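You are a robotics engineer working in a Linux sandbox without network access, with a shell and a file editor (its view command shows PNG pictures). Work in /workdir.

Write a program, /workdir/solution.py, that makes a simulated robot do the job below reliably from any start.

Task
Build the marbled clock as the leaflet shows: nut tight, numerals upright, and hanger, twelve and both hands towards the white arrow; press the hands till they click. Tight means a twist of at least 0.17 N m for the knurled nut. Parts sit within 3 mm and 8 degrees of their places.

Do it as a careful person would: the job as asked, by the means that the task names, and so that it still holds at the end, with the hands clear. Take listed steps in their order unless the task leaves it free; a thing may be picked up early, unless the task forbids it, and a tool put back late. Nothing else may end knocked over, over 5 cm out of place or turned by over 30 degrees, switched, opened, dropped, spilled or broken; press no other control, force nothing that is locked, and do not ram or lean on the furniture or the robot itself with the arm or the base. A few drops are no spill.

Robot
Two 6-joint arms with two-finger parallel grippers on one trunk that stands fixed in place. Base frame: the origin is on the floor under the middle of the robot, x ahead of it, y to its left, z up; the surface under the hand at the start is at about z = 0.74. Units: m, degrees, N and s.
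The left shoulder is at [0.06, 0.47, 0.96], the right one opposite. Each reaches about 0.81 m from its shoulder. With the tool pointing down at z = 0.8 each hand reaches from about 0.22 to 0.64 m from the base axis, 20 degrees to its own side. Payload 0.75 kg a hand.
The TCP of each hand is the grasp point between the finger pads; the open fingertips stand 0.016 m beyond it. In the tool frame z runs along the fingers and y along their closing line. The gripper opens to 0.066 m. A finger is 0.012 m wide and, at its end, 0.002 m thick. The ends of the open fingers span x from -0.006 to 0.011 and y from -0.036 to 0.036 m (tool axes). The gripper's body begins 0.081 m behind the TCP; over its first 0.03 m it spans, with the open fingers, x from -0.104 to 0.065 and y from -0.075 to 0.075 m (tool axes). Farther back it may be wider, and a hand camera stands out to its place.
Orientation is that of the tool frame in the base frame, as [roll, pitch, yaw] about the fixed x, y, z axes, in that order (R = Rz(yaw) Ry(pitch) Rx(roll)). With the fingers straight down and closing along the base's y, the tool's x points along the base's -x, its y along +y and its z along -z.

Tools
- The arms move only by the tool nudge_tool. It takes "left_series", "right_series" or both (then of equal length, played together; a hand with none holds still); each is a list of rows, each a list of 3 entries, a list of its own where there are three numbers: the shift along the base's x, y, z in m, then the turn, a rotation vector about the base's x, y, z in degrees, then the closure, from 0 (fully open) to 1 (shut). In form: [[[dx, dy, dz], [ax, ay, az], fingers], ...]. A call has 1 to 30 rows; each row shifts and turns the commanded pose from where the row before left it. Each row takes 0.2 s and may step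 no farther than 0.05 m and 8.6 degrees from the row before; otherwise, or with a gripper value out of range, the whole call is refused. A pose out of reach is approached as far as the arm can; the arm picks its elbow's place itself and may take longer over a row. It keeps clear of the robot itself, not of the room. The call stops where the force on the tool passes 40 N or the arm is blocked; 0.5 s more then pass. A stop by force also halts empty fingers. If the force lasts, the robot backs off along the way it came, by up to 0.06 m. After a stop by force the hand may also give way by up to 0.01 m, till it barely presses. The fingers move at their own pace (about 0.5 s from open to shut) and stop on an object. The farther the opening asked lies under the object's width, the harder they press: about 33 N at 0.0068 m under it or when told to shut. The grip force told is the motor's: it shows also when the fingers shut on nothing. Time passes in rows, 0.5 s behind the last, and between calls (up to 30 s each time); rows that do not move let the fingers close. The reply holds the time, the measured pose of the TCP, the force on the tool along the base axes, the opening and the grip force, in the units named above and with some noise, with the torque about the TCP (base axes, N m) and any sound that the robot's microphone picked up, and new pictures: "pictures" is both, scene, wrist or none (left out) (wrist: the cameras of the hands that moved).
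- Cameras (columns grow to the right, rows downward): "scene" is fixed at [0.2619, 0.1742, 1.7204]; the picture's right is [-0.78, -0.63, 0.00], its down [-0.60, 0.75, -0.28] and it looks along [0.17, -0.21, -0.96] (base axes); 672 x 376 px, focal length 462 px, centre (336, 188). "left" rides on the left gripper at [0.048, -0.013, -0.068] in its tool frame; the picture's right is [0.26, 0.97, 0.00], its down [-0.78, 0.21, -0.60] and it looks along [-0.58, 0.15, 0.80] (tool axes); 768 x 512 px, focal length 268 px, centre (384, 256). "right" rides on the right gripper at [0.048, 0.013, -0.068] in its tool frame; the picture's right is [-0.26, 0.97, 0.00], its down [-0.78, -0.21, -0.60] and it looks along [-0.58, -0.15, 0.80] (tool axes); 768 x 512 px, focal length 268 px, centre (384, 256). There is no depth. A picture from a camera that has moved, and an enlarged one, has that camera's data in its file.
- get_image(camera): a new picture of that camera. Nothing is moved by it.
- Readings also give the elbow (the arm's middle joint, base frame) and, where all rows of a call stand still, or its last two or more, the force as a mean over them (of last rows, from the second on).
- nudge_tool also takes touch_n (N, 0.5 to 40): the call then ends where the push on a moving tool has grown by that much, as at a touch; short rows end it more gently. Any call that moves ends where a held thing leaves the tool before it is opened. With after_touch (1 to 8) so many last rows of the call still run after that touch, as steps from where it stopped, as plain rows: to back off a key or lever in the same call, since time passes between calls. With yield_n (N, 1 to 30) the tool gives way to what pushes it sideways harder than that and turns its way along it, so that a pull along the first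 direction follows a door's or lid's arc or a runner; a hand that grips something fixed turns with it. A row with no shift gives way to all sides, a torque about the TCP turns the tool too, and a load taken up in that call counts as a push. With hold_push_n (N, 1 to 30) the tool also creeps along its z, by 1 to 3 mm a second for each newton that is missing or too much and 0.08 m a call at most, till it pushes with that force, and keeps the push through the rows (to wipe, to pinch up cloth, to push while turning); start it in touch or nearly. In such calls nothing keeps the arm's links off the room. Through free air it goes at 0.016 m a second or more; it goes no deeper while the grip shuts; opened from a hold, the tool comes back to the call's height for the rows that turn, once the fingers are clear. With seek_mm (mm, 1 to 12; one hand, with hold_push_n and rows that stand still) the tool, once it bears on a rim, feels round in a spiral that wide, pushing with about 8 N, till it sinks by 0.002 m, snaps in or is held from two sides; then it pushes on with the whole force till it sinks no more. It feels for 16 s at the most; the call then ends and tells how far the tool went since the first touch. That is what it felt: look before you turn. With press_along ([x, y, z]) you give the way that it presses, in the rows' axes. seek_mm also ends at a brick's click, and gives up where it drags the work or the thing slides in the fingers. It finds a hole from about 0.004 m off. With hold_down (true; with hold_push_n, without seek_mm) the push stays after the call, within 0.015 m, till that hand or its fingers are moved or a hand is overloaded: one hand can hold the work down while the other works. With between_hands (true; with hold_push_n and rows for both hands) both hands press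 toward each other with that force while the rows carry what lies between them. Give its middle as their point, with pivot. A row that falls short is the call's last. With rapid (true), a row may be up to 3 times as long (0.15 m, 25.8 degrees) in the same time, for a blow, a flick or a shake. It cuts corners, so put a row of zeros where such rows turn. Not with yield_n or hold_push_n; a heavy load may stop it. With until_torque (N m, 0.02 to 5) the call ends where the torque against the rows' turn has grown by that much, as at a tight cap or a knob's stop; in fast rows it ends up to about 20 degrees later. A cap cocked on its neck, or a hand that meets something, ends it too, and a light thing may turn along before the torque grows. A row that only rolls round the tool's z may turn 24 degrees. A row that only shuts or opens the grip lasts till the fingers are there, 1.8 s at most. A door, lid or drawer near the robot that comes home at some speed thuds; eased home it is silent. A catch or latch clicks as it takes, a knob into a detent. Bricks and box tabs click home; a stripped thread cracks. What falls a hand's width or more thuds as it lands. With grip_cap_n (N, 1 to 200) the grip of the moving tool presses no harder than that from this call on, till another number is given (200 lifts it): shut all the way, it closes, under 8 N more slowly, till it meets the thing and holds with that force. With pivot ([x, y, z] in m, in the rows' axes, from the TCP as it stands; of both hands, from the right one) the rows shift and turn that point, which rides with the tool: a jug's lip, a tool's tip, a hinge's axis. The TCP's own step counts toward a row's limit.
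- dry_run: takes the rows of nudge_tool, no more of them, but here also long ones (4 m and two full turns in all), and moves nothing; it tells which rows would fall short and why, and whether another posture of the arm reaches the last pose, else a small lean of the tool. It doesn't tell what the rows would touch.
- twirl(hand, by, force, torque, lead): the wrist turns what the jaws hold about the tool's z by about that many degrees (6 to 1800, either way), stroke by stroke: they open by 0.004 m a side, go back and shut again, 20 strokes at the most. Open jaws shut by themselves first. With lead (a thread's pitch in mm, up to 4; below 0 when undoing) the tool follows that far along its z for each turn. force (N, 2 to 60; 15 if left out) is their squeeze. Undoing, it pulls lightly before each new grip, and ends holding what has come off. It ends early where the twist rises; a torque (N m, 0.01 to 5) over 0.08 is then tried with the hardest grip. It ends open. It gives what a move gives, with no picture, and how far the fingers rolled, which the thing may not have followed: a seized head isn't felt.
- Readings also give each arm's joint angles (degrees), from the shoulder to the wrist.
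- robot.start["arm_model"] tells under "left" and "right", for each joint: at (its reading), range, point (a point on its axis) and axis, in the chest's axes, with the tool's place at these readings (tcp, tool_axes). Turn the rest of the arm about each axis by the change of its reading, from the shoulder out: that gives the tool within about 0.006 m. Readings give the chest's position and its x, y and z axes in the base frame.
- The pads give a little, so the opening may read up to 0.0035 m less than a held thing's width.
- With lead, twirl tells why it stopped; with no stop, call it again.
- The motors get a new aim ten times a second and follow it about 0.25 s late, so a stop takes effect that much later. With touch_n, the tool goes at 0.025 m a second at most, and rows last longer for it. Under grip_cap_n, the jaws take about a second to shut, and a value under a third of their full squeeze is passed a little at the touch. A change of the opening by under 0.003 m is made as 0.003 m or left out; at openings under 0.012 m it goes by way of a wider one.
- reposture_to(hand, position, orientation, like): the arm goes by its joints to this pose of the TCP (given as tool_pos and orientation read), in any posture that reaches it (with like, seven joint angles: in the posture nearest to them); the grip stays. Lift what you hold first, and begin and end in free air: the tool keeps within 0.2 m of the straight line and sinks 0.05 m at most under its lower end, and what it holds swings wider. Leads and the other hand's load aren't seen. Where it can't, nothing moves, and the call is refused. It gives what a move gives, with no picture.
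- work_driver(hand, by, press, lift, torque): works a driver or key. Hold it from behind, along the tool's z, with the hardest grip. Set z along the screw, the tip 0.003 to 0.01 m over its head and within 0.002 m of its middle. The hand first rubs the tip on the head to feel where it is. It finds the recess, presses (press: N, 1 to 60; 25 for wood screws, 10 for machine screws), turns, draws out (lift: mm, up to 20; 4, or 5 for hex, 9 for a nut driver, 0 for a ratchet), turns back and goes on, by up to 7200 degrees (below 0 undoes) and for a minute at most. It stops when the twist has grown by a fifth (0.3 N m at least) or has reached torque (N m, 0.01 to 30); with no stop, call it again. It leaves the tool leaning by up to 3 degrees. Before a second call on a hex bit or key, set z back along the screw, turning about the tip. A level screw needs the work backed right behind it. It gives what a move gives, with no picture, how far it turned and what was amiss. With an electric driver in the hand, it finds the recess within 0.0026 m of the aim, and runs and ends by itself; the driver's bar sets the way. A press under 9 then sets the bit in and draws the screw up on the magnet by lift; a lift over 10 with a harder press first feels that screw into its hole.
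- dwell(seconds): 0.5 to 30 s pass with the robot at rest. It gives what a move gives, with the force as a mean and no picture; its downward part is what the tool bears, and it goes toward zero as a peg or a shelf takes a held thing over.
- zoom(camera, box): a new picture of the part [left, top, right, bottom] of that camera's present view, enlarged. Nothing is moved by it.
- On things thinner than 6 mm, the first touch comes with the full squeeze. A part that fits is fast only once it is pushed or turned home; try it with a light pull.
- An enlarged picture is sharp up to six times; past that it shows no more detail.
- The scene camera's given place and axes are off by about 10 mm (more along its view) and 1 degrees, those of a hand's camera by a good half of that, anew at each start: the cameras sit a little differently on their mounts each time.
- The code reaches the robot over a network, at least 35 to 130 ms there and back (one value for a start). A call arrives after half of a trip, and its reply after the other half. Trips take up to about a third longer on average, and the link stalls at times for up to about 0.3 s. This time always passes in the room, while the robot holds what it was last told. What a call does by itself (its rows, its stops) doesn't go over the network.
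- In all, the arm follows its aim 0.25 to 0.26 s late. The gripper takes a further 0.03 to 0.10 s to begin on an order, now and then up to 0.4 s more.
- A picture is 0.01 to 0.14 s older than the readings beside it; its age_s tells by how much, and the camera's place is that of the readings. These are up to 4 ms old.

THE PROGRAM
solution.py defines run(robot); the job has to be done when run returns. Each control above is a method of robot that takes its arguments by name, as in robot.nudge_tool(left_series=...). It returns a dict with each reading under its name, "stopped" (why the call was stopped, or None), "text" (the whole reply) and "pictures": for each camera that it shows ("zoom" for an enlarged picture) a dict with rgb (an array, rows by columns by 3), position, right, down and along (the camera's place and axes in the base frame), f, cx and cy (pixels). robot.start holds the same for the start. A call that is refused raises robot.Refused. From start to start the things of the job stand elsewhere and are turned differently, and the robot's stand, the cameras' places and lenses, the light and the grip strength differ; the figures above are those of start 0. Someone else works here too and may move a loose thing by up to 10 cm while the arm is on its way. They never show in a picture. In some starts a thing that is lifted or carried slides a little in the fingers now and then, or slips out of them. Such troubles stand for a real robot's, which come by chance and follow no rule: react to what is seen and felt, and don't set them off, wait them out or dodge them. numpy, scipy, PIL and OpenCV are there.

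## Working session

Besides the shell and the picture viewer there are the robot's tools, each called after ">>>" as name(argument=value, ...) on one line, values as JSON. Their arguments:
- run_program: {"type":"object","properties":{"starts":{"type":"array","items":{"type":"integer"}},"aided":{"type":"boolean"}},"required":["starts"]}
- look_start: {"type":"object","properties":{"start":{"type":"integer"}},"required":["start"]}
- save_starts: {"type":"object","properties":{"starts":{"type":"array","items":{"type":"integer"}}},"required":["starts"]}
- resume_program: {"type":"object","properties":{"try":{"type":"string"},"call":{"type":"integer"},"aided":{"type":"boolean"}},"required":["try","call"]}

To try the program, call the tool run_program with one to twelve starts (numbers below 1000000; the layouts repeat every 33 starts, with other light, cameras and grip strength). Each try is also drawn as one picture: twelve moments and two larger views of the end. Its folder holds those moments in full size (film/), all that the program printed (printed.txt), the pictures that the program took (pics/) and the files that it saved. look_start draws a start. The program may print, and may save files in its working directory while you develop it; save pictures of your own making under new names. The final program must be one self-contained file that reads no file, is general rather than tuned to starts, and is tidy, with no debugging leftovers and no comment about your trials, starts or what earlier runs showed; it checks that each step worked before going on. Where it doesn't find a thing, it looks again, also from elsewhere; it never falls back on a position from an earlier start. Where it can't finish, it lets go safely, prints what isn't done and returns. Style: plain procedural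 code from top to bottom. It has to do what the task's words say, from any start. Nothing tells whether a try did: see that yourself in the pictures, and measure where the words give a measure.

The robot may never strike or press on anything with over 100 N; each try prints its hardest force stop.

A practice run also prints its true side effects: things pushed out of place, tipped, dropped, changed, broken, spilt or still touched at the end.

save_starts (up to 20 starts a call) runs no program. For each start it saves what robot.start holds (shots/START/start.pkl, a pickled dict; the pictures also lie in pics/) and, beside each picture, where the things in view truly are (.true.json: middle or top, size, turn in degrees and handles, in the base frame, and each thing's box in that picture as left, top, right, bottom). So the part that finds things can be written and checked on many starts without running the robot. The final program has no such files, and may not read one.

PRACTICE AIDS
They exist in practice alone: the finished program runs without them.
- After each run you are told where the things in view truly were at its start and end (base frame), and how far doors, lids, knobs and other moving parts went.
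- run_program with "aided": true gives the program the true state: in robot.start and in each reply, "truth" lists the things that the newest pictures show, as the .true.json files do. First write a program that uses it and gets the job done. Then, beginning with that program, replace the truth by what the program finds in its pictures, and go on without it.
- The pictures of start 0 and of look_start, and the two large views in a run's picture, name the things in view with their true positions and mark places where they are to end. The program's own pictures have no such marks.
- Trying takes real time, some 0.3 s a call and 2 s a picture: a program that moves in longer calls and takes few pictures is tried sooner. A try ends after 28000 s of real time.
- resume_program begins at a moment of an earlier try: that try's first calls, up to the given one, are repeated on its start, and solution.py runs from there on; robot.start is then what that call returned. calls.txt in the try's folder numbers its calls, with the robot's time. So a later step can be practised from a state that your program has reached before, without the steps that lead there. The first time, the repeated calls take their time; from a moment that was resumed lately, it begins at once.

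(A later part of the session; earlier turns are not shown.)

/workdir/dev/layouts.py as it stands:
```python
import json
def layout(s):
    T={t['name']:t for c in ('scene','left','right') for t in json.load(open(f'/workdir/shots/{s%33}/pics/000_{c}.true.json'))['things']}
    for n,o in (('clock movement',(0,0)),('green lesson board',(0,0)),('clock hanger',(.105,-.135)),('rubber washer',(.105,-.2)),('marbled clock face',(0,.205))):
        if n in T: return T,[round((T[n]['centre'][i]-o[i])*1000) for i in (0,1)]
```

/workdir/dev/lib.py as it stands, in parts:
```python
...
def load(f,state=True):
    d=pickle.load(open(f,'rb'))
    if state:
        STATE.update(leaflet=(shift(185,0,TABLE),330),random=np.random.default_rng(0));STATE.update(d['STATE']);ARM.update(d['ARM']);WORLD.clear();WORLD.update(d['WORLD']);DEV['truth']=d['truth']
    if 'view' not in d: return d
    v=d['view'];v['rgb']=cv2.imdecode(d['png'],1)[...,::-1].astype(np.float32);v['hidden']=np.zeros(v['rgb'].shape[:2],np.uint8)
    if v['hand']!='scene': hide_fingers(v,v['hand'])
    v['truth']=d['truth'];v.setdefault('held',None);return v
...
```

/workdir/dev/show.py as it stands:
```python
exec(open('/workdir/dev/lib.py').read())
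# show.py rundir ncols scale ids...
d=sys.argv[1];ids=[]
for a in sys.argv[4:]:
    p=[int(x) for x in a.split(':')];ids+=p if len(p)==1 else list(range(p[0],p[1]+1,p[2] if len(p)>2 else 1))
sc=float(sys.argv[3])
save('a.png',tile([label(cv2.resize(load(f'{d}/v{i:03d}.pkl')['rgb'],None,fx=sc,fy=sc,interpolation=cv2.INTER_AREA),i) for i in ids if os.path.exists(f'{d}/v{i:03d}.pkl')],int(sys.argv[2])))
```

```bash
cd /workdir; cat dev/brief.py dev/n.sh; python3 dev/brief.py 041; python3 dev/brief.py 038; awk '/^def lower/,/^def point_along/' runs/038_start0/solution.py
```

```text
import glob,re,sys
for d in sorted(glob.glob('/workdir/runs/%s_*'%sys.argv[1]),key=lambda d:int(d.split('start')[1])):
    out=[];yaw=''
    for l in open(d+'/notes.txt'):
        w=l.split()
        if len(w)<2: continue
        if w[1]=='picked': out.append('P' + ('!' if float(w[w.index('opening')+1])<4.5 else ''))
        if w[1]=='drag': out.append('D')
        if w[1]=='REPLY' and 'left the tool' in l: out.append('^')
        elif w[1]=='REPLY' and 'None' not in l[:30]: out.append('#')
        if w[1]=='pic' and w[-1].startswith('over_'): out.append('o')
        if w[1]=='lower':
            if out[-1].isdigit(): out[-1]=w[2]
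            else: out.append(w[2])
        if w[1]=='STEP':
            out.append(':'+w[2][:3]+(' ' if w[3]=='True' else 'FAIL '))
            y=re.findall(r"\('(hanger|face)', array\([^)]*\), ([-\d.]+)", l.replace('np.float64(',''))
            yaw='/'.join('%d'%float(v) for n,v in y[:2])
    print(d.split('start')[1], ''.join(out), yaw)
#!/bin/bash
# n.sh run pattern [width]
grep -E "$2" /workdir/runs/$1/notes.txt | sed 's/array//g; s/np.float64//g; s/  */ /g; s/\[ /[/g' | cut -c1-${3:-170}
1 Po6:han Po6Po1:was PPPPo1:fac PPo1:nut :tig Po0:twe Po2:thr Po6:six Po1:nin Po1:hou Po0:min  -5/-1
2 Po0:han Po3:was PPPo6o0:fac Po0:nut :tig Po0:twe Po2:thr Po0:six Po0:nin Po6o6o6Po2:hou PPPo0:min  -1/-1
4 Po0:han Po0:was PPo0:fac Po1:nut :tig Po0:twe PPPo1:thr Po0:six Po3:nin DPo6o##PPo2:hou Po1PPo6o0:min  0/2
5 Po0:han Po0:was PPPo4:fac P^Po1:nut :tig Po6o2:twe PPPo6o4:thr Po3:six PPo1:nin Po6o6o0:hou Po6o6o6Po2:min  3/-1
6 Po2:han Po0:was PPPo1:fac Po6o6o6Po0:nut :tig Po3:twe Po1:thr Po1:six Po0:nin PPPo3:hou Po6o0:min  0/0
7 Po3:han Po1:was PPPPo0:fac Po1:nut :tig Po1:twe Po1:thr Po6o2:six Po4:nin Po6o6o6Po6o3:hou P!PPPo6o0:min  -5/-1
9 Po6o1:han Po3:was PPo6o1:fac P!:nutFAIL  0/1
20 Po6o2:han Po3Po6o3:was Po3:fac Po1:nut :tig Po1:twe Po0:thr PPo2:six Po6o0:nin PPPo6o6o2:hou Po0:min  -3/-1
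22 Po6o6o0:han Po3:was PPo2:fac Po6o6o6Po6o6o6Po0:nut :tig Po3:twe Po6o0:thr Po0:six Po6o0:nin PPPo6o0:hou Po6Po0Po1Po6o6o6########:minFAIL  92/91
25 Po2:han Po1:was PPPo1:fac Po1:nut :tig Po1:twe Po6o6o6Po6o0:thr Po0:six PPo1:nin Po2:hou Po1:min  0/2
29 Po0:han Po6o2:was PPPPo3:fac Po6o6o2:nut :tig PPPPPo2:twe PPPo6o6o6Po6o2:thr Po6o0:six Po6o0:nin Po6o6o6Po0:hou Po6o1:min  -4/0
31 Po6o1Po1Po6o6o6##:hanFAIL  144/25
0 Po2:han Po2:was PPPo0:fac Po0:nut :tig Po0:twe Po1:thr Po3:six Po1:nin Po2:hou Po5:min  -2/-2
3 Po2:han Po2:was PPo0:fac Po0:nut :tig PPPo0:twe Po1:thr Po1:six PPo0:nin Po0:hou Po0:min  -3/-5
4 Po2:han P!Po1:was PPo0:fac Po0:nut :tig Po0:twe PPo2:thr Po0:six Po1:nin :houFAIL  -5/-4
8 Po1:han Po0:was PPPPo0:fac Po1:nut :tig Po3:twe Po0:thr Po1:six Po1:nin Po0:hou P!P!PPPPPPPP:minFAIL  -3/-4
10 Po6o6o6Po0:han Po2Po0:was PPPPo1:fac Po0:nut :tig Po0:twe Po1:thr Po0:six Po0:nin Po4:hou Po1:min  6/2
21 P!:hanFAIL  0/25
24 Po3:han Po0:was Po1:fac Po0:nut :tig Po0:twe Po0:thr PPo2:six Po1:nin Po3:hou Po2:min  3/6
27 PP^Po1:han Po2:was PPPPo^0:fac Po2:nut :tig Po5:twe Po0:thr Po2:six PPo0:nin Po1:hou Po0:min  -8/-3
def lower(hand, seat, pitch):
    """Lowers the held part to its seat. Gives whether it got there.

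    Where it is held up, it is lifted a little and tried at the places round about, in a spiral of that pitch.
    """
    name = ARM[hand]['holds']
    entry = height = ENTRY[name]
    for k in range(7):
        aside = turn(2, 137.5 * k)[:3, 0] * pitch * np.sqrt(k)
        T = shift(*aside) @ seat @ turn(2, 3 * np.sin(2.1 * k) * (name in PEGS)) @ inverse(ARM[hand]['grip'])
        if height > entry - 1.5:
            settle(hand, raised(T, entry + 3))
            trim(hand, raised(T, entry + 3), 0.25)
        else:
            glide(hand, raised(T, height + 2.5), 2, False)
        wanted = height
        while height < wanted + 2.5 and wanted > -3:
            wanted = max(height - 7, -3)
            glide(hand, raised(T, wanted), 2, False)
            height = -miss(hand, T)[2]
            note('lower', k, 'wanted', wanted, 'height', height, 'off', aside[:2] - miss(hand, T)[:2], 'F', ARM[hand]['force'])  #DEV
            if not holding(hand):
                return False
        if height < min(2.2 + 0.7 * k, 3.6) or name == 'washer' and k > 1 and height < 20:
            return True
    return False


def point_along(hand, seat):
```

```bash
cd /workdir; cat dev/landings.py; grep -nE "held hour|lower|STEP" runs/041_start2/notes.txt | sed 's/array//g; s/np.float64//g; s/  */ /g; s/\[ /[/g' | awk '/STEP nine/,/STEP hour/' | cut -c1-130 | head -70
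```

```text
import glob,re,sys
# per part: each landing's final height and offset
for d in sorted(glob.glob('/workdir/runs/%s_*'%sys.argv[1])):
    name=None;rows={}
    for l in open(d+'/notes.txt'):
        w=l.replace('[',' ').replace(']',' ').split()
        if len(w)<2: continue
        if w[1]=='pic' and w[-1].startswith('over_'): name=w[-1][5:];rows.setdefault(name,[]).append({})
        if w[1]=='lower': rows[name][-1][int(w[2])]=(float(w[6]),float(w[8]),float(w[9]))
    for n,rs in rows.items():
        if n in sys.argv[2].split(','): print(d.split('start')[1],n,' | '.join(' '.join('%.0f(%.1f,%.1f)'%v for v in r.values()) for r in rs))
474:1086.4 STEP nine True ('movement', ([0., 0., 780.]), 1.0, 0) ('hanger', ([0., 0., 770.]), 0.0, 0) ('face', ([0., 1., 778.]), 0
483:1105.2 held hour [-0.27 0.07 0.02 -0.37 -0.37 0.94] outline 0.99 share 0.74 match 1.0 opening 14.8
489:1121.9 held hour [0.06 -0.03 0.18 -0.34 -0.89 -0.26] outline 0.99 share 0.96 match 1.0 opening 14.8
490:1130.4 lower 0 wanted 10.0 height 13.4 off [-0.08 -0.24] F [1.1 1. 4.1]
491:1137.5 lower 1 wanted 10.0 height 13.55 off [0.79 2.46] F [-6.9 -9.9 3.1]
492:1143.3 lower 2 wanted 10.0 height 12.07 off [0.11 -0.65] F [-0.6 -0.9 1.8]
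493:1144.5 lower 2 wanted 6.57 height 13.12 off [1.2 0.58] F [-12.6 -18. 3.9]
494:1153.7 lower 3 wanted 10.0 height 11.23 off [1.03 -0.21] F [-10.7 -15.6 2.5]
495:1154.9 lower 3 wanted 5.73 height 9.92 off [1.15 0.93] F [-2. -4.1 4. ]
496:1157.6 lower 4 wanted 5.42 height 9.65 off [-0.08 0.1 ] F [-2.3 -3.5 2.3]
497:1160.3 lower 5 wanted 5.15 height 13.11 off [1.87 -0.38] F [-7.1 -10. 5.8]
498:1168.6 lower 6 wanted 10.0 height 12.62 off [0.32 1.37] F [1.8 2.5 3.1]
499:1169.6 lower 6 wanted 7.12 height 11.62 off [1.15 1.29] F [-12.3 -20.3 3.2]
504:1172.5 held hour [-0.02 0.01 0.03 0.1 0.23 -0.25] outline 0.99 share 0.94 match 1.0 opening 14.8
505:1179.6 lower 0 wanted 10.0 height 10.88 off [0.97 -0.91] F [-5.3 -8. 3.3]
506:1180.7 lower 0 wanted 5.38 height 8.56 off [0.73 -0.5 ] F [12.3 17.8 -2.9]
507:1183.2 lower 1 wanted 4.06 height 13.73 off [0.98 1.45] F [4.5 5.7 8.2]
508:1190.0 lower 2 wanted 10.0 height 12.71 off [0.68 -0.56] F [-7.6 -11. 3.1]
509:1197.5 lower 3 wanted 10.0 height 13.9 off [3.33 2.67] F [0.6 1.9 4.2]
510:1204.8 lower 4 wanted 10.0 height 15.78 off [-0.69 1.76] F [0.6 0.6 3.3]
511:1211.8 lower 5 wanted 10.0 height 13.78 off [1.76 0.72] F [3.6 5. 3.5]
512:1220.7 lower 6 wanted 10.0 height 14.91 off [0.94 2.66] F [1.2 0. 3.2]
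517:1223.1 held hour [-0.01 -0.02 0.06 0.28 0.14 -0.16] outline 0.99 share 0.91 match 1.0 opening 14.8
518:1230.6 lower 0 wanted 10.0 height 14.59 off [0.71 1.65] F [0.8 2.2 3.2]
519:1238.8 lower 1 wanted 10.0 height 14.04 off [-0.31 2.41] F [-5.1 -8.8 3.1]
520:1245.4 lower 2 wanted 10.0 height 13.85 off [0.53 -2.27] F [-8.3 -12.1 2.6]
521:1252.5 lower 3 wanted 10.0 height 14.14 off [1.97 2.55] F [4. 6.4 4. ]
522:1259.0 lower 4 wanted 10.0 height 14.9 off [-1.47 1.06] F [0.1 -2. 3.9]
523:1265.2 lower 5 wanted 10.0 height 14.06 off [2.79 -0.63] F [0.2 2.4 5.3]
524:1274.2 lower 6 wanted 10.0 height 14.01 off [0.82 3.64] F [-4. -7.9 3.5]
528:1283.5 held hour [-0.04 0. -0.01 0.2 0.11 -0.16] outline 0.99 share 0.93 match 1.0 opening 14.8
543:1311.3 held hour [-0.16 0.05 0.39 0.11 0.24 -0.01] outline 0.99 share 0.87 match 1.0 opening 14.8
549:1321.5 held hour [-0.02 -0.03 -0.05 -0.2 0.12 0. ] outline 0.98 share 0.86 match 1.0 opening 14.8
550:1329.9 lower 0 wanted 10.0 height 14.38 off [-1.61 1.05] F [-5.5 -7.6 4.2]
551:1337.5 lower 1 wanted 10.0 height 10.41 off [-0.19 0.35] F [1.5 1.4 3.7]
552:1338.7 lower 1 wanted 4.91 height 9.15 off [-0.09 0.11] F [-3.6 -6.6 7.7]
553:1341.4 lower 2 wanted 4.65 height 4.2 off [-0.1 -0.35] F [0. 1.3 3. ]
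554:1342.6 lower 2 wanted -1.3 height 1.53 off [0.41 -0.44] F [-5.7 -6.6 7.7]
556:1343.3 held hour [-0.01 0.02 0.02 0.41 -0.04 -0.15] outline 0.99 share 0.81 match 1.0 opening 14.8
571:1352.7 STEP hour True ('movement', ([1., 1., 780.]), 0.0, 0) ('hanger', ([1. , 1.24, 770. ]), -1.0, 0) ('face', ([0., 1., 778.
```

```bash
cd /workdir; grep -l seek_mm exp/* src*/*.py | head; ls exp; cat exp/e19.py; grep -c . runs/041_start22/notes.txt; grep -nE "heard" runs/041_start22/notes.txt | cut -c1-200 | grep -v "stops so far" | head
```

```text
exp/e15.py
common.py
common_old.py
e1.py
e10.py
e11.py
e12.py
e13.py
e14.py
e15.py
e16.py
e17.py
e18.py
e19.py
e2.py
e3.py
e4.py
e5.py
e6.py
e7.py
e8.py
e9.py
full.py


def urge(hand, T):
    arm = ARM[hand]
    q = joints_for(hand, T)
    slack = np.clip(3 * (q - arm['q']), -SLACK, SLACK)
    send(hand, [q + arm['lag'] + slack], False)


def probe(hand):
    view = snap(hand)
    P = tool(hand) @ ARM[hand]['grip']
    F = fit_face(view, WORLD['face'], [3, 3, 2, 1, 1, 3])
    return 'byface', ((inverse(F) @ P)[:3, 3] - [0, 0, 26.5]).round(1), 'face', untwist(F)[:5].round(1)


def run(robot):
    restore(robot, '/workdir/runs/031_start27/cp_hour.pkl')
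    name = 'minute'
    hand, seat, entry = get_ready(name)
    arm = ARM[hand]
    for trial in range(5):
        lead, stuck, height = np.zeros(2), 0, entry + 8
        while stuck < 24:
            aside = turn(2, 137.5 * stuck)[:3, 0] * 0.5 * np.sqrt(stuck)
            T = shift(*aside) @ seat @ inverse(arm['grip'])
            urge(hand, shift(*lead, max(height - 4.0, -3)) @ T)
            error = miss(hand, T)
            sunk, height = height + error[2], -error[2]
            note('lower', stuck, 'h', height, 'off', (aside[:2] - error[:2]).round(1), 'lead', lead.round(1), 'Fz', arm['force'][2], *(probe(hand) if trial < 2 else ()))
            if height < 3.4:
                break
            lead = np.clip(lead + 0.5 * error[:2], -5, 5)
            stuck += sunk < 1
        note('trial', stuck, height, aside[:2] - error[:2])
        if name in STATE['clicked']:
            break
        relax(hand)
        glide(hand, raised(tool(hand), 8), 3, False)
        glide(hand, raised(seat @ inverse(arm['grip']), entry + 10), 4)
        offset = follow_face(look(hand))
        measure_held(hand)
        seat = raised(seats(name)[0], offset)
    finish()
1356
828:1864.5 REPLY right None ['heard: snap']
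```

```bash
cd /workdir; grep -nE "held minute|lower|STEP|press|point|check|picked|REPLY" runs/041_start22/notes.txt | grep -v "stops so far" | sed 's/array//g; s/np.float64//g; s/  */ /g; s/\[ /[/g' | awk '/STEP hour/,/STEP minute/' | cut -c1-170 | tail -n +12| head -64
```

```text
867:1964.6 lower 6 wanted -2.83 height 0.59 off [0.33 -0.32] F [-9.2 12.2 5.3]
869:1965.4 held minute [-0.08 -0.09 0.16 0.76 0.6 0.12] outline 0.85 share 0.91 match 1.0 opening 15.7
870:1965.4 point 0.3 [-0.11 -0.21 809.59] 1.33
873:1966.3 press 6 [-0.71 -0.04 809.04 0.75 1.22 -0.07] [3.5 -4.3 8.1] [-0.12 -0.01 0.03 0.72 -0.05 0.02] 15.7
876:1967.2 press 9 [-0.96 0.58 808.15 0.89 1.58 -0.19] [-0.3 2.3 7.7] [-0.25 0.07 -0.05 1.35 0.11 -0.7 ] 15.7
879:1968.0 press 12 [-0.92 0.74 808.03 1.02 1.42 -0.3 ] [1.3 0. 12.5] [-0.2 0.07 0. 1.03 0.1 -0.56] 15.7
882:1968.9 press 15 [-0.88 0.82 807.96 1.21 1.15 0.04] [1.9 -0.6 15.5] [-0.01 0.16 -0.09 0.31 0.36 0.37] 15.7
885:1969.7 press 19 [-2.42 1.45 805.29 1.08 1.75 0.46] [2.4 -0.6 15.1] [-0.07 0.33 0.03 0.98 0.29 0.38] 15.8
888:1970.6 press 23 [-2.76 1.66 803.39 1.24 1.89 0.31] [6. -6.3 19.3] [-0.08 0.54 0.01 1.12 0.24 0.12] 15.7
891:1971.5 press 28 [-4.1 2.37 799.28 1.61 2.05 0.15] [6.2 -7.8 20.2] [0.01 0.93 0.13 0.98 0.14 0.17] 15.4
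894:1972.4 press 34 [-4.27 2.6 798.99 1.68 2.23 -0.06] [3.6 -2.5 22.9] [-0.07 0.94 0.12 1.36 0.16 -0.4 ] 15.3
897:1973.3 press 40 [-4.36 2.69 798.91 1.59 2.26 0. ] [8.9 -10.5 27.3] [-0.08 0.91 0.19 1.4 0.07 -0.34] 15.3
898:1979.8 pic 256 left check_minute
901:1979.8 pic 257 left check_minute
902:1981.8 pic 258 left check_minute
905:1981.8 pic 259 left check_minute
906:1981.8 check minute [-0.2 -0.49 -1.88 -1.73 -1.51 0.31] share 0.8 match 1.0 offsets [-0.33 0.1 ]
913:2002.6 picked minute miss [0.56 -0.57 -1.37] opening 15.7 q [52.03 50.5 56.28 -2.99 76.28 29.07]
915:2005.7 held minute [0.22 0.04 -0.4 -0.34 -1.32 -0.09] outline 0.77 share 0.89 match 1.0 opening 15.7
922:2006.8 held minute [0.01 0.01 -0.03 -0.05 0.03 -0.02] outline 0.76 share 0.91 match 1.0 opening 15.7
923:2013.9 lower 0 wanted 1.0 height 2.84 off [0.05 -1.31] F [0.7 -1.9 1.2]
924:2015.0 lower 0 wanted -2.66 height -0.26 off [0.62 -0.47] F [-2.9 2.9 1.1]
926:2015.8 held minute [0.07 -0. 0.17 -0.22 -1.85 0.08] outline 0.74 share 0.92 match 1.0 opening 15.7
927:2015.8 point 0.13 [0.41 0.59 808.45] 1.9
930:2016.7 press 6 [0.04 0.58 806.88 0.11 -2.08 -0.62] [-2.5 2.5 5.3] [0.12 0.06 0.18 -0.23 -0.24 -0.03] 15.7
933:2017.5 press 9 [0.04 0.61 806.86 0.21 -2.11 -0.63] [-1.2 2. 8. ] [0.15 0.11 0.09 -0.32 -0.15 0.02] 15.7
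936:2018.4 press 12 [0.14 0.61 806.86 0.21 -2.11 -0.64] [-0.4 0.1 11.1] [0.15 0.13 0.06 -0.32 -0.13 0.01] 15.7
939:2019.3 press 15 [0.14 0.61 806.76 0.21 -2.11 -0.63] [1.9 -2.2 13.6] [0.15 0.13 0.07 -0.32 -0.15 0.01] 15.7
942:2020.1 press 19 [0.04 0.71 806.76 0.21 -2.11 -0.63] [-3.2 5.4 16.7] [0.15 0.09 0.14 -0.32 -0.18 0.01] 15.7
945:2021.0 press 23 [-0.28 0.71 805.38 0.25 -2.02 -0.63] [4.8 -6.7 21.4] [0.16 0.23 0.15 -0.27 -0.25 0.01] 15.7
948:2021.8 press 28 [-2.5 1.52 798.05 0.79 -1.48 -0.66] [2.3 -4. 17.9] [0.26 1.03 0.11 -0.2 -0.24 0.07] 15.6
951:2022.7 press 34 [-2.5 1.53 797.85 0.78 -1.48 -0.76] [4.2 -5.6 23.5] [0.26 1.04 0.13 -0.21 -0.27 -0.03] 15.3
954:2023.6 press 40 [-3.11 1.84 794.76 0.83 -1.4 -0.73] [6.3 -8.3 25.8] [0.27 1.2 0.43 -0.17 -0.65 -0.02] 15.0
955:2032.3 pic 275 left check_minute
958:2032.3 pic 276 left check_minute
959:2035.1 pic 277 left check_minute
962:2035.1 pic 278 left check_minute
963:2035.1 check minute [-0.39 -0.18 -0.91 -3.17 -0.19 -0.03] share 0.7 match 1.0 offsets [-0. 0.05]
969:2055.6 picked minute miss [-0.34 0.37 -0.58] opening 15.7 q [55.48 37.42 82.82 -14. 45.75 -141.06]
971:2058.6 held minute [0.34 -0.02 0.49 0.92 -1.17 0.11] outline 0.75 share 0.91 match 1.0 opening 15.7
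977:2059.6 held minute [0.01 -0.03 0.27 0.4 0.15 -0.02] outline 0.76 share 0.88 match 1.0 opening 15.7
978:2067.0 lower 0 wanted 1.0 height 12.13 off [2.06 -1.75] F [-1.5 3.3 15.3]
979:2073.3 lower 1 wanted 1.0 height 2.3 off [-0.73 -0.26] F [-1.9 1. 1.6]
980:2074.5 lower 1 wanted -3 height 0.36 off [0.61 -0.17] F [-7.1 9. 1.7]
982:2075.3 held minute [-0.12 0.08 0.44 0.57 1.65 0.21] outline 0.78 share 0.9 match 1.0 opening 15.7
983:2075.3 point 0.07 [1.66 0.48 809.31] 1.17
986:2076.2 press 6 [1.11 0.94 809.03 0.5 1.27 -0.3 ] [0.5 -1.3 5.9] [-0.05 -0.03 0.08 0.25 0.06 -0.12] 15.7
989:2077.0 press 9 [0.98 1. 809.04 0.45 1.4 -0.23] [-0.7 0.9 8.3] [-0.09 -0.04 0.06 0.43 0.11 -0.2 ] 15.7
992:2077.9 press 12 [0.89 1.01 809.04 0.37 1.44 0.04] [1.8 -2.3 11.8] [-0.09 -0.05 0.08 0.45 0.1 0.09] 15.7
995:2078.8 press 15 [0.77 1.04 809.01 0.55 1.37 -0.1 ] [0.6 2. 12.5] [-0.03 -0.02 0.03 0.28 0.22 0.07] 15.7
998:2079.6 press 19 [0.7 1.18 808.91 0.52 1.28 0.01] [5.4 -7.7 17.1] [0.01 -0.06 0.15 0.13 0.08 0.31] 15.7
1001:2080.5 press 23 [0.24 1.41 807.94 0.45 1.63 0.14] [1.2 0. 16.5] [-0.08 0.03 0.13 0.56 0.15 0.12] 15.9
1004:2081.4 press 28 [-0.08 1.4 807.45 0.49 1.72 0.14] [7.1 -9.7 23.3] [-0.08 0.09 0.1 0.63 0.2 0.09] 15.7
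1007:2082.4 press 34 [-3.09 2.52 799.5 1.13 2.2 -0.03] [7.1 -10.5 22.3] [0.11 0.84 0.29 0.63 0.06 0.12] 15.3
1010:2083.3 press 40 [-3.34 2.46 799.33 1.11 2.42 -0.07] [7.9 -11.5 27. ] [0.06 0.89 0.2 0.93 0.19 -0.16] 15.3
1011:2090.2 pic 294 left check_minute
1014:2090.2 pic 295 left check_minute
1015:2092.2 pic 296 left check_minute
1018:2092.2 pic 297 left check_minute
1019:2092.2 check minute [-0.26 -0.31 -1.57 -1.61 -1.46 0.26] share 0.81 match 1.0 offsets [-0.28 0.12]
1025:2103.8 picked minute miss [0.16 0.01 0.3 ] opening 15.7 q [58.63 43.73 70.91 -20.7 61.7 -91.72]
1027:2106.7 held minute [0.03 -0.08 -0.11 -0.33 -0.72 0.31] outline 0.87 share 0.8 match 1.0 opening 15.7
1033:2107.7 held minute [-0.05 -0.03 -0.3 -0.05 -0.24 0.01] outline 0.88 share 0.83 match 1.0 opening 15.7
1034:2114.9 lower 0 wanted 1.0 height 9.93 off [1.01 -0.71] F [-0.2 -3.6 13.9]
```

```bash
cd /workdir; grep -nE "truth|press|STEP|REPLY|check (hour|minute)" runs/041_start22/notes.txt | grep -v "stops so far" | sed 's/array//g; s/np.float64//g; s/  */ /g; s/\[ /[/g' | awk '/STEP nine/,/STEP minute/' | cut -c1-190 | grep -vE "press (12|15|23|34)" | head -36; echo; for s in 1 2 4 5 6 7 20 25 29; do echo $s $(grep -E "check (hour|minute)" runs/041_start$s/notes.txt | sed 's/array//g; s/np.float64//g; s/  */ /g; s/\[ /[/g' | cut -d' ' -f3-11 | tr '\n' ' ') $(grep -B1 "heard" runs/041_start$s/notes.txt | grep -c heard); done
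```

```text
730:1682.4 STEP nine True ('movement', ([0., 0., 780.]), 0.0, 0) ('hanger', ([0., 0., 770.]), 0.0, 0) ('face', ([0., 0., 778.]), -1.0, 0) ('nine', ([2., 62., 783.]), -1.0, 0)
826:1863.6 truth (([0. , 0.21, 798. ]), -1.0, 1)
827:1863.6 press 6 [0.24 0.2 798.08 0.38 0.94 -1.06] [0.7 -1.3 7.4] [-0.17 0.08 -0.02 0.86 0.05 0.05] 15.0
828:1864.5 REPLY right None ['heard: snap']
830:1864.5 truth (([0. , -0.79, 797. ]), -1.0, 2)
831:1864.5 press 9 [-0.02 -0.41 797.04 0.44 1.28 -1.27] [-0.8 -3.5 8.8] [-0.27 0.11 0.04 1.23 0.06 0.03] 15.0
842:1874.6 check hour [-0.56 -0.16 0.32 -0.31 0.54 -0.75] share 0.91 match 1.0 offsets [-0.38 0.05]
843:1874.6 STEP hour True ('movement', ([0., -1., 780.]), 0.0, 0) ('hanger', ([0., -1., 770.]), 0.0, 0) ('face', ([0., -1., 778.]), -1.0, 0) ('hour', ([0. , -0.79, 797. ]), -1.0, 0)
872:1966.3 truth (([0., 0., 808.]), 0.0, 1)
873:1966.3 press 6 [-0.71 -0.04 809.04 0.75 1.22 -0.07] [3.5 -4.3 8.1] [-0.12 -0.01 0.03 0.72 -0.05 0.02] 15.7
875:1967.2 truth (([0., 0., 808.]), 0.0, 0)
876:1967.2 press 9 [-0.96 0.58 808.15 0.89 1.58 -0.19] [-0.3 2.3 7.7] [-0.25 0.07 -0.05 1.35 0.11 -0.7 ] 15.7
878:1968.0 truth (([0., 0., 808.]), 0.0, 0)
881:1968.9 truth (([0., 0., 808.]), 0.0, 0)
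884:1969.7 truth (([0., 0., 808.]), 0.0, 0)
885:1969.7 press 19 [-2.42 1.45 805.29 1.08 1.75 0.46] [2.4 -0.6 15.1] [-0.07 0.33 0.03 0.98 0.29 0.38] 15.8
887:1970.6 truth (([0., 0., 808.]), 0.0, 0)
890:1971.5 truth (([0., 0., 808.]), 0.0, 0)
891:1971.5 press 28 [-4.1 2.37 799.28 1.61 2.05 0.15] [6.2 -7.8 20.2] [0.01 0.93 0.13 0.98 0.14 0.17] 15.4
893:1972.4 truth (([0., 1., 808.]), 0.0, 0)
896:1973.3 truth (([0., 1., 808.]), 0.0, 0)
897:1973.3 press 40 [-4.36 2.69 798.91 1.59 2.26 0. ] [8.9 -10.5 27.3] [-0.08 0.91 0.19 1.4 0.07 -0.34] 15.3
906:1981.8 check minute [-0.2 -0.49 -1.88 -1.73 -1.51 0.31] share 0.8 match 1.0 offsets [-0.33 0.1 ]
929:2016.7 truth (([0., 0., 808.]), 0.0, 0)
930:2016.7 press 6 [0.04 0.58 806.88 0.11 -2.08 -0.62] [-2.5 2.5 5.3] [0.12 0.06 0.18 -0.23 -0.24 -0.03] 15.7
932:2017.5 truth (([0., 0., 808.]), 0.0, 0)
933:2017.5 press 9 [0.04 0.61 806.86 0.21 -2.11 -0.63] [-1.2 2. 8. ] [0.15 0.11 0.09 -0.32 -0.15 0.02] 15.7
935:2018.4 truth (([0., 0., 808.]), 0.0, 0)
938:2019.3 truth (([0., 0., 808.]), 0.0, 0)
941:2020.1 truth (([0., 1., 808.]), 0.0, 0)
942:2020.1 press 19 [0.04 0.71 806.76 0.21 -2.11 -0.63] [-3.2 5.4 16.7] [0.15 0.09 0.14 -0.32 -0.18 0.01] 15.7
944:2021.0 truth (([0., 1., 808.]), 0.0, 0)
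947:2021.8 truth (([0., 1., 808.]), 0.0, 0)
948:2021.8 press 28 [-2.5 1.52 798.05 0.79 -1.48 -0.66] [2.3 -4. 17.9] [0.26 1.03 0.11 -0.2 -0.24 0.07] 15.6
950:2022.7 truth (([0., 1., 808.]), 0.0, 0)
953:2023.6 truth (([0., 1., 808.]), 0.0, 0)

1 hour [0.01 0.23 0.83 0.4 0.2 -0.3 ] share minute [-0. 0.1 -0.8 -3.08 -0.52 -0.11] share 0.71 2
2 hour [0.14 -0.45 -0.16 -0.23 0.39 -0.5 ] share minute [0.08 -0.47 -1.11 1.74 -1.27 -0.93] share 0.84 2
4 hour [-0.02 0.5 1.24 0.43 0.04 -0.38] share 0.86 minute [-0.14 0.21 -2.04 -0.44 -1.42 1.28] share 0.79 2
5 hour [-0.63 0.59 0.49 -0.38 0.25 1.5 ] share minute [-0.35 0.47 -0.89 -0.65 -1.52 -0.14] share 0.78 2
6 hour [-0.18 -0.09 -0.12 0.21 0.33 0.28] share 0.92 minute [-0.02 0.34 -0.55 -0.9 -1.19 0.27] share 0.84 2
7 hour [-0.49 0.12 0.03 0.19 0.12 0.49] share 0.91 minute [-0.59 0.58 -1.47 -1.02 -1.27 0.71] share 0.72 2
20 hour [-0.44 -0.41 0.74 -0.38 0.53 -0.27] share 0.87 minute [-0.12 -0.11 -1.74 2.26 -0.78 -0.03] share 0.79 2
25 hour [0.03 -0.4 0.79 -0.06 -0.33 -0.12] share 0.7 minute [0.32 -0.92 -2.4 -1.3 -1.53 0.72] share 0.8 2
29 hour [-0.42 -0.59 0.76 -0.43 0.52 0.45] share 0.89 minute [-0.5 -0.6 -0.84 0.87 -1.4 -0.38] share 0.78 2
```

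```bash
cd /workdir; cat exp/e15.py | head -50; python3 dev/show.py runs/041_start22 4 0.5 257 259 276 278
```

```text
def run(robot):
    restore(robot, '/workdir/runs/031_start27/cp_face.pkl')
    name = 'nut'
    hand, seat, entry = get_ready(name)
    arm = ARM[hand]
    for k, (bx, by) in enumerate([(0, 0), (2, 0), (-2, 0), (0, 2), (0, -2), (2, 2), (-2, -2), (0, 0)]):
        T = shift(bx, by, 0) @ seat @ inverse(arm['grip'])
        settle(hand, raised(T, entry + 2))
        t0 = STATE['time']
        reply = read(STATE['robot'].nudge_tool(**{hand + '_series': [[[0, 0, 0], [0, 0, 0], 1.0]] * 2}, hold_push_n=3, seek_mm=4, press_along=[0, 0, -1]))
        text = [l for l in reply['text'].split('\n') if not l.startswith(('time', 'left', 'right', 'chest'))]
        note('trial', bx, by, 'at', (inverse(seat) @ tool(hand) @ arm['grip'])[:3, 3], (tool(hand) @ arm['grip'])[:3, 3], STATE['time'] - t0, text)
        assume_command(hand, arm['q'] + arm['lag'] + arm['slack'], False)
        glide(hand, raised(tool(hand), 32), 4, False)
        set_posture(hand, arm['q'])
        offset = follow_face(look(hand))
        measure_held(hand)
        seat = raised(shift(*(WORLD['face'][:2, 3] - seat[:2, 3]), 792 - seat[2, 3]) @ seat, offset)
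    finish()
```

```bash
cd /workdir; awk '/^def snap/,/^def calibrate_mount/' src/p3_calib.py | head -40; ls runs/041_start22 | grep -v '^v[0-9]' ; grep -n -i -E "heard|snap" runs/041_start22/calls.txt runs/041_start22/printed.txt | head; grep -E " 196[3-6]\." runs/041_start22/calls.txt | cut -c1-200 | head; sed -n 855,868p runs/041_start22/notes.txt | cut -c1-140
```

```text
def snap(hand, box=None):
    """A new picture of a hand's camera, or an enlarged part of one, placed by the arm's calibration."""
    arm = ARM[hand]
    if box is None:
        reply = STATE['robot'].get_image(camera=hand)
    else:
        reply = STATE['robot'].zoom(camera=hand, box=box)
    picture = reply['pictures'][hand if box is None else 'zoom']
    if arm['link'] is None:   # from here on, the pictures tell how far the arm creeps
        arm['link'] = inverse(camera_pose(picture)) @ arm['read']
    arm['q'] = backward(hand, camera_pose(picture) @ arm['link'])
    view = make_view(picture, tool(hand) @ arm['mount'], arm['gains'])
    view.update(hand=hand, q=arm['q'], held=arm['holds'])
    hide_fingers(view, hand)
    keep(view, reply)  #DEV
    return view


def ramp(x, zero, one):
    return np.clip((x - zero) / (one - zero), 0, 1)


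def chroma(rgb):
    """The logarithms of red and of blue over green; shade doesn't change them."""
    logs = np.log(rgb + 8)
    return logs[..., 0] - logs[..., 1], logs[..., 2] - logs[..., 1]


def greenness(rgb):
    """1 on the board, 0 on whatever is grey, brown or blue."""
    red, blue = chroma(rgb)
    return ramp(red + blue, -0.14, -0.26) * ramp(red, 0.05, 0.0) * ramp(blue, -0.02, -0.07)


def blueness(rgb):
    return np.clip(((rgb[..., 2] - rgb[..., 0]) / (rgb.sum(-1) + 30) - 0.04) / 0.04, 0, 1) * (rgb[..., 2] > rgb[..., 1])


def darkness(rgb):
    return np.clip((105 - rgb.max(-1)) / 30, 0, 1)
calls.txt
cp_face.pkl
cp_found.pkl
cp_hanger.pkl
cp_hour.pkl
cp_nine.pkl
cp_nut.pkl
cp_six.pkl
cp_three.pkl
cp_tight.pkl
cp_twelve.pkl
cp_washer.pkl
end.pkl
film
film.png
notes.txt
pics
printed.txt
solution.py
1565 1963.5 s nudge_tool
1566 1964.6 s nudge_tool
1567 1965.4 s nudge_tool
1568 1965.4 s zoom
1569 1966.3 s nudge_tool
1570 1966.4 s zoom
1914.6 pic 244 left over_minute
1914.6 calib left 118 0.96 [-0.31 -0.28  0.34 -0.15  0.07 -0.06] 1.74 1.0 False
1914.6 face [ -0.42  -0.04 782.16  -0.04   0.02  -0.57] 54 0 61
1914.6 pic 245 left held_minute
1914.6 held minute [-0.06  0.09  0.76  0.17  0.53 -0.04] outline 0.85 share 0.91 match 1.0 opening 15.7
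1921.5 lower 0 wanted 1.0 height 4.24 off [ 1.1  -0.06] F [-1.5  2.3  5.2]
1929.0 lower 1 wanted 1.0 height 4.48 off [1.61 0.28] F [-1.   2.7  5. ]
1937.5 lower 2 wanted 1.0 height 4.6 off [ 0.92 -0.75] F [-1.8  3.7  6.5]
1944.3 lower 3 wanted 1.0 height 4.12 off [0.61 0.34] F [-0.5 -0.8  7.6]
1949.0 lower 4 wanted 1.0 height 4.26 off [-0.57 -1.34] F [-2.4  3.4  7.1]
1956.7 lower 5 wanted 1.0 height 4.37 off [ 2.95 -1.7 ] F [-0.8  1.1  4.9]
1963.5 lower 6 wanted 1.0 height 2.67 off [ 0.15 -0.26] F [ 1.1 -1.3  4.3]
1964.6 lower 6 wanted -2.83 height 0.59 off [ 0.33 -0.32] F [-9.2 12.2  5.3]
1965.4 pic 246 left held_minute
```

```bash
cd /workdir; awk '$1>1340 && $1<1440' runs/041_start4/notes.txt | grep -v "stops so far" | grep -vE " (calib|pic) " | sed 's/array//g; s/np.float64//g; s/  */ /g; s/\[ /[/g' | cut -c1-200 | head -30; grep -m3 "stops so far" runs/041_start4/notes.txt | cut -c1-400; python3 - <<'E'
import pickle,numpy as np
np.set_printoptions(precision=1,suppress=True,linewidth=200)
d=pickle.load(open('/workdir/runs/041_start4/end.pkl','rb'))
for t in d['trace']:
    if 1358<t[2]<1382: print(t[0],t[1],t[2],t[3],t[4],t[6],t[8],t[9])
E
```

```text
1340.1 lower 4 wanted 5.14 height 8.89 off [-0.35 2.4 ] F [-2.9 -4.2 4.2]
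1342.9 lower 5 wanted 4.39 height 8.66 off [1.53 3.21] F [-0.9 -1.1 6.9]
1345.8 lower 6 wanted 4.16 height 8.72 off [0.65 3.74] F [0.8 -0.3 6.5]
1349.3 face [1.08 0.58 781.5 0.02 0.03 0.34] 44 0 59
1349.3 held hour [-0.74 -1.57 0.91 -18.52 7.71 -0.14] outline 0.89 share 0.95 match 1.0 opening 14.7
1367.8 held hour [0.02 -0.17 0.32 -0.06 0.35 0.1 ] outline 0.95 share 0.87 match 1.0 opening 14.7
1372.2 BEHIND right [-0.04 3.45 -0.31 0.86 0.12 0.38] [46.75 57.1 66.82 -78.7 37.85 -71.52]
1373.1 BEHIND right [-0.03 3.43 -0.19 0.55 0.06 0.61] [46.74 57.13 66.7 -78.4 37.91 -71.76]
1373.9 BEHIND right [-0.03 3.42 -0.19 0.56 0.06 0.6 ] [46.74 57.14 66.69 -78.41 37.91 -71.74]
1386.5 search hour [192.05 -150.59 743.98] tilt 0.01 outline 0.99 share 0.57 gap 0.71 0.93 1.24
1386.5 plan hour right total 14.46 rest 13.31 lean 35.0 G [3.51 -8.48 13.67] [0.92 0.38 0. ]
1391.5 again hour [-0.16 -0.48 0.47 0.26 -0.29 0.16] 0.84 0.92
1399.2 picked hour miss [-2.57 1.17 -4.11] opening 14.7 q [39.18 59.89 56.28 -12.22 31.18 -154.76]
1402.5 held hour [-0.02 -0.06 0.21 -0.06 0.02 -0.24] outline 0.84 share 0.85 match 1.0 opening 14.7
1402.5 targets hour direct inf staged 8.31 True
1421.5 held hour [-0.11 0.1 -0.05 1.85 0.93 1.6 ] outline 0.91 share 0.92 match 1.0 opening 14.7
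1435.7 search hour [-119.22 -73.79 756. ] tilt 0.0 outline 0.89 share 0.81 gap 0.29 0.79 1.25
1435.7 plan hour left total 3.0 rest 2.03 lean 15.0 G [5.75 2.38 13.04] [-0.38 0.92 0. ]
1370.0 REPLY right stopped in row 6 (right hand): the force on the tool passed its limit at 40 N (the readings are from after the stop); the commanded pose is now the measured one ['stops so far: 1, the hardest at 40 N', 'stopped in row 6 (right hand): the force on the tool passed its limit at 40 N (the readings are from after the stop); the commanded pose is now the measured one']
1372.2 REPLY right None ['stops so far: 1, the hardest at 40 N']
1373.1 REPLY right None ['stops so far: 1, the hardest at 40 N']
send right 1363.2 [ 48.   45.2  67.3 -50.1  41.7 -52.2] [ 46.7  57.5  66.6 -76.1  37.7 -72.9] [-1.7 -2.   2.5] 14.7 (80, {})
send right 1367.8 [ 46.6  56.6  67.6 -75.9  37.7 -73.6] [ 46.7  57.5  66.6 -76.1  37.7 -72.9] [-11.7 -11.9  17.2] 14.7 (80, {})
send right 1370.0 [ 46.7  57.4  66.1 -77.3  38.1 -73. ] [ 46.8  61.   65.4 -78.   38.2 -70.7] [-2.6 -4.8  0.4] 14.7 (6, {})
send right 1372.2 [ 46.8  57.1  66.8 -78.7  37.9 -71.5] [ 46.5  61.   66.1 -78.   38.  -70.7] [-8.2 -6.6 24.8] 14.7 (8, {})
send right 1373.1 [ 46.7  57.1  66.7 -78.4  37.9 -71.8] [ 46.5  61.   66.1 -78.   38.  -70.7] [-7.6 -7.5 24.6] 14.7 (1, {})
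send right 1373.9 [ 46.7  57.1  66.7 -78.4  37.9 -71.7] [ 46.5  61.   66.1 -78.   38.  -70.7] [-7.4 -6.6 24.9] 14.7 (1, {})
send right 1375.3 [ 46.8  57.3  66.3 -78.3  38.  -72.3] [ 46.5  62.   64.9 -78.7  37.9 -69.8] [-0.3  0.5  1.1] 14.7 (4, {})
send right 1376.2 [ 46.9  57.3  66.3 -78.   38.2 -72.5] [ 46.8  57.1  65.6 -78.4  38.1 -72. ] [ 9.7  9.5 -4.1] 14.7 (1, {})
send right 1377.3 [ 46.9  57.2  66.7 -78.9  38.  -71.6] [ 46.8  57.1  65.6 -78.4  38.1 -72. ] [10.7 11.1 -4.7] 27.900000000000002 (1, {})
send right 1378.7 [ 47.3  55.   68.9 -78.6  38.3 -71.6] [ 47.4  54.4  68.1 -78.9  38.5 -71. ] [11.  12.5 -8.4] 27.900000000000002 (4, {})
send right 1380.0 [ 47.2  52.6  69.3 -76.5  38.5 -74.1] [ 47.4  52.   68.7 -76.4  38.8 -74.4] [10.9 11.  -7.4] 27.900000000000002 (3, {})
send right 1380.8 [ 47.3  50.9  69.4 -74.6  39.1 -77.1] [ 47.4  50.1  68.9 -74.3  39.1 -77. ] [ 8.   9.6 -7.3] 65.69999999999999 (1, {})
posture right 1381.7 [ 47.3  50.9  69.3 -74.1  38.8 -76.9] [ 47.4  50.1  68.9 -74.3  39.1 -77. ] [0.5 0.8 1.9] 65.69999999999999 ()
```

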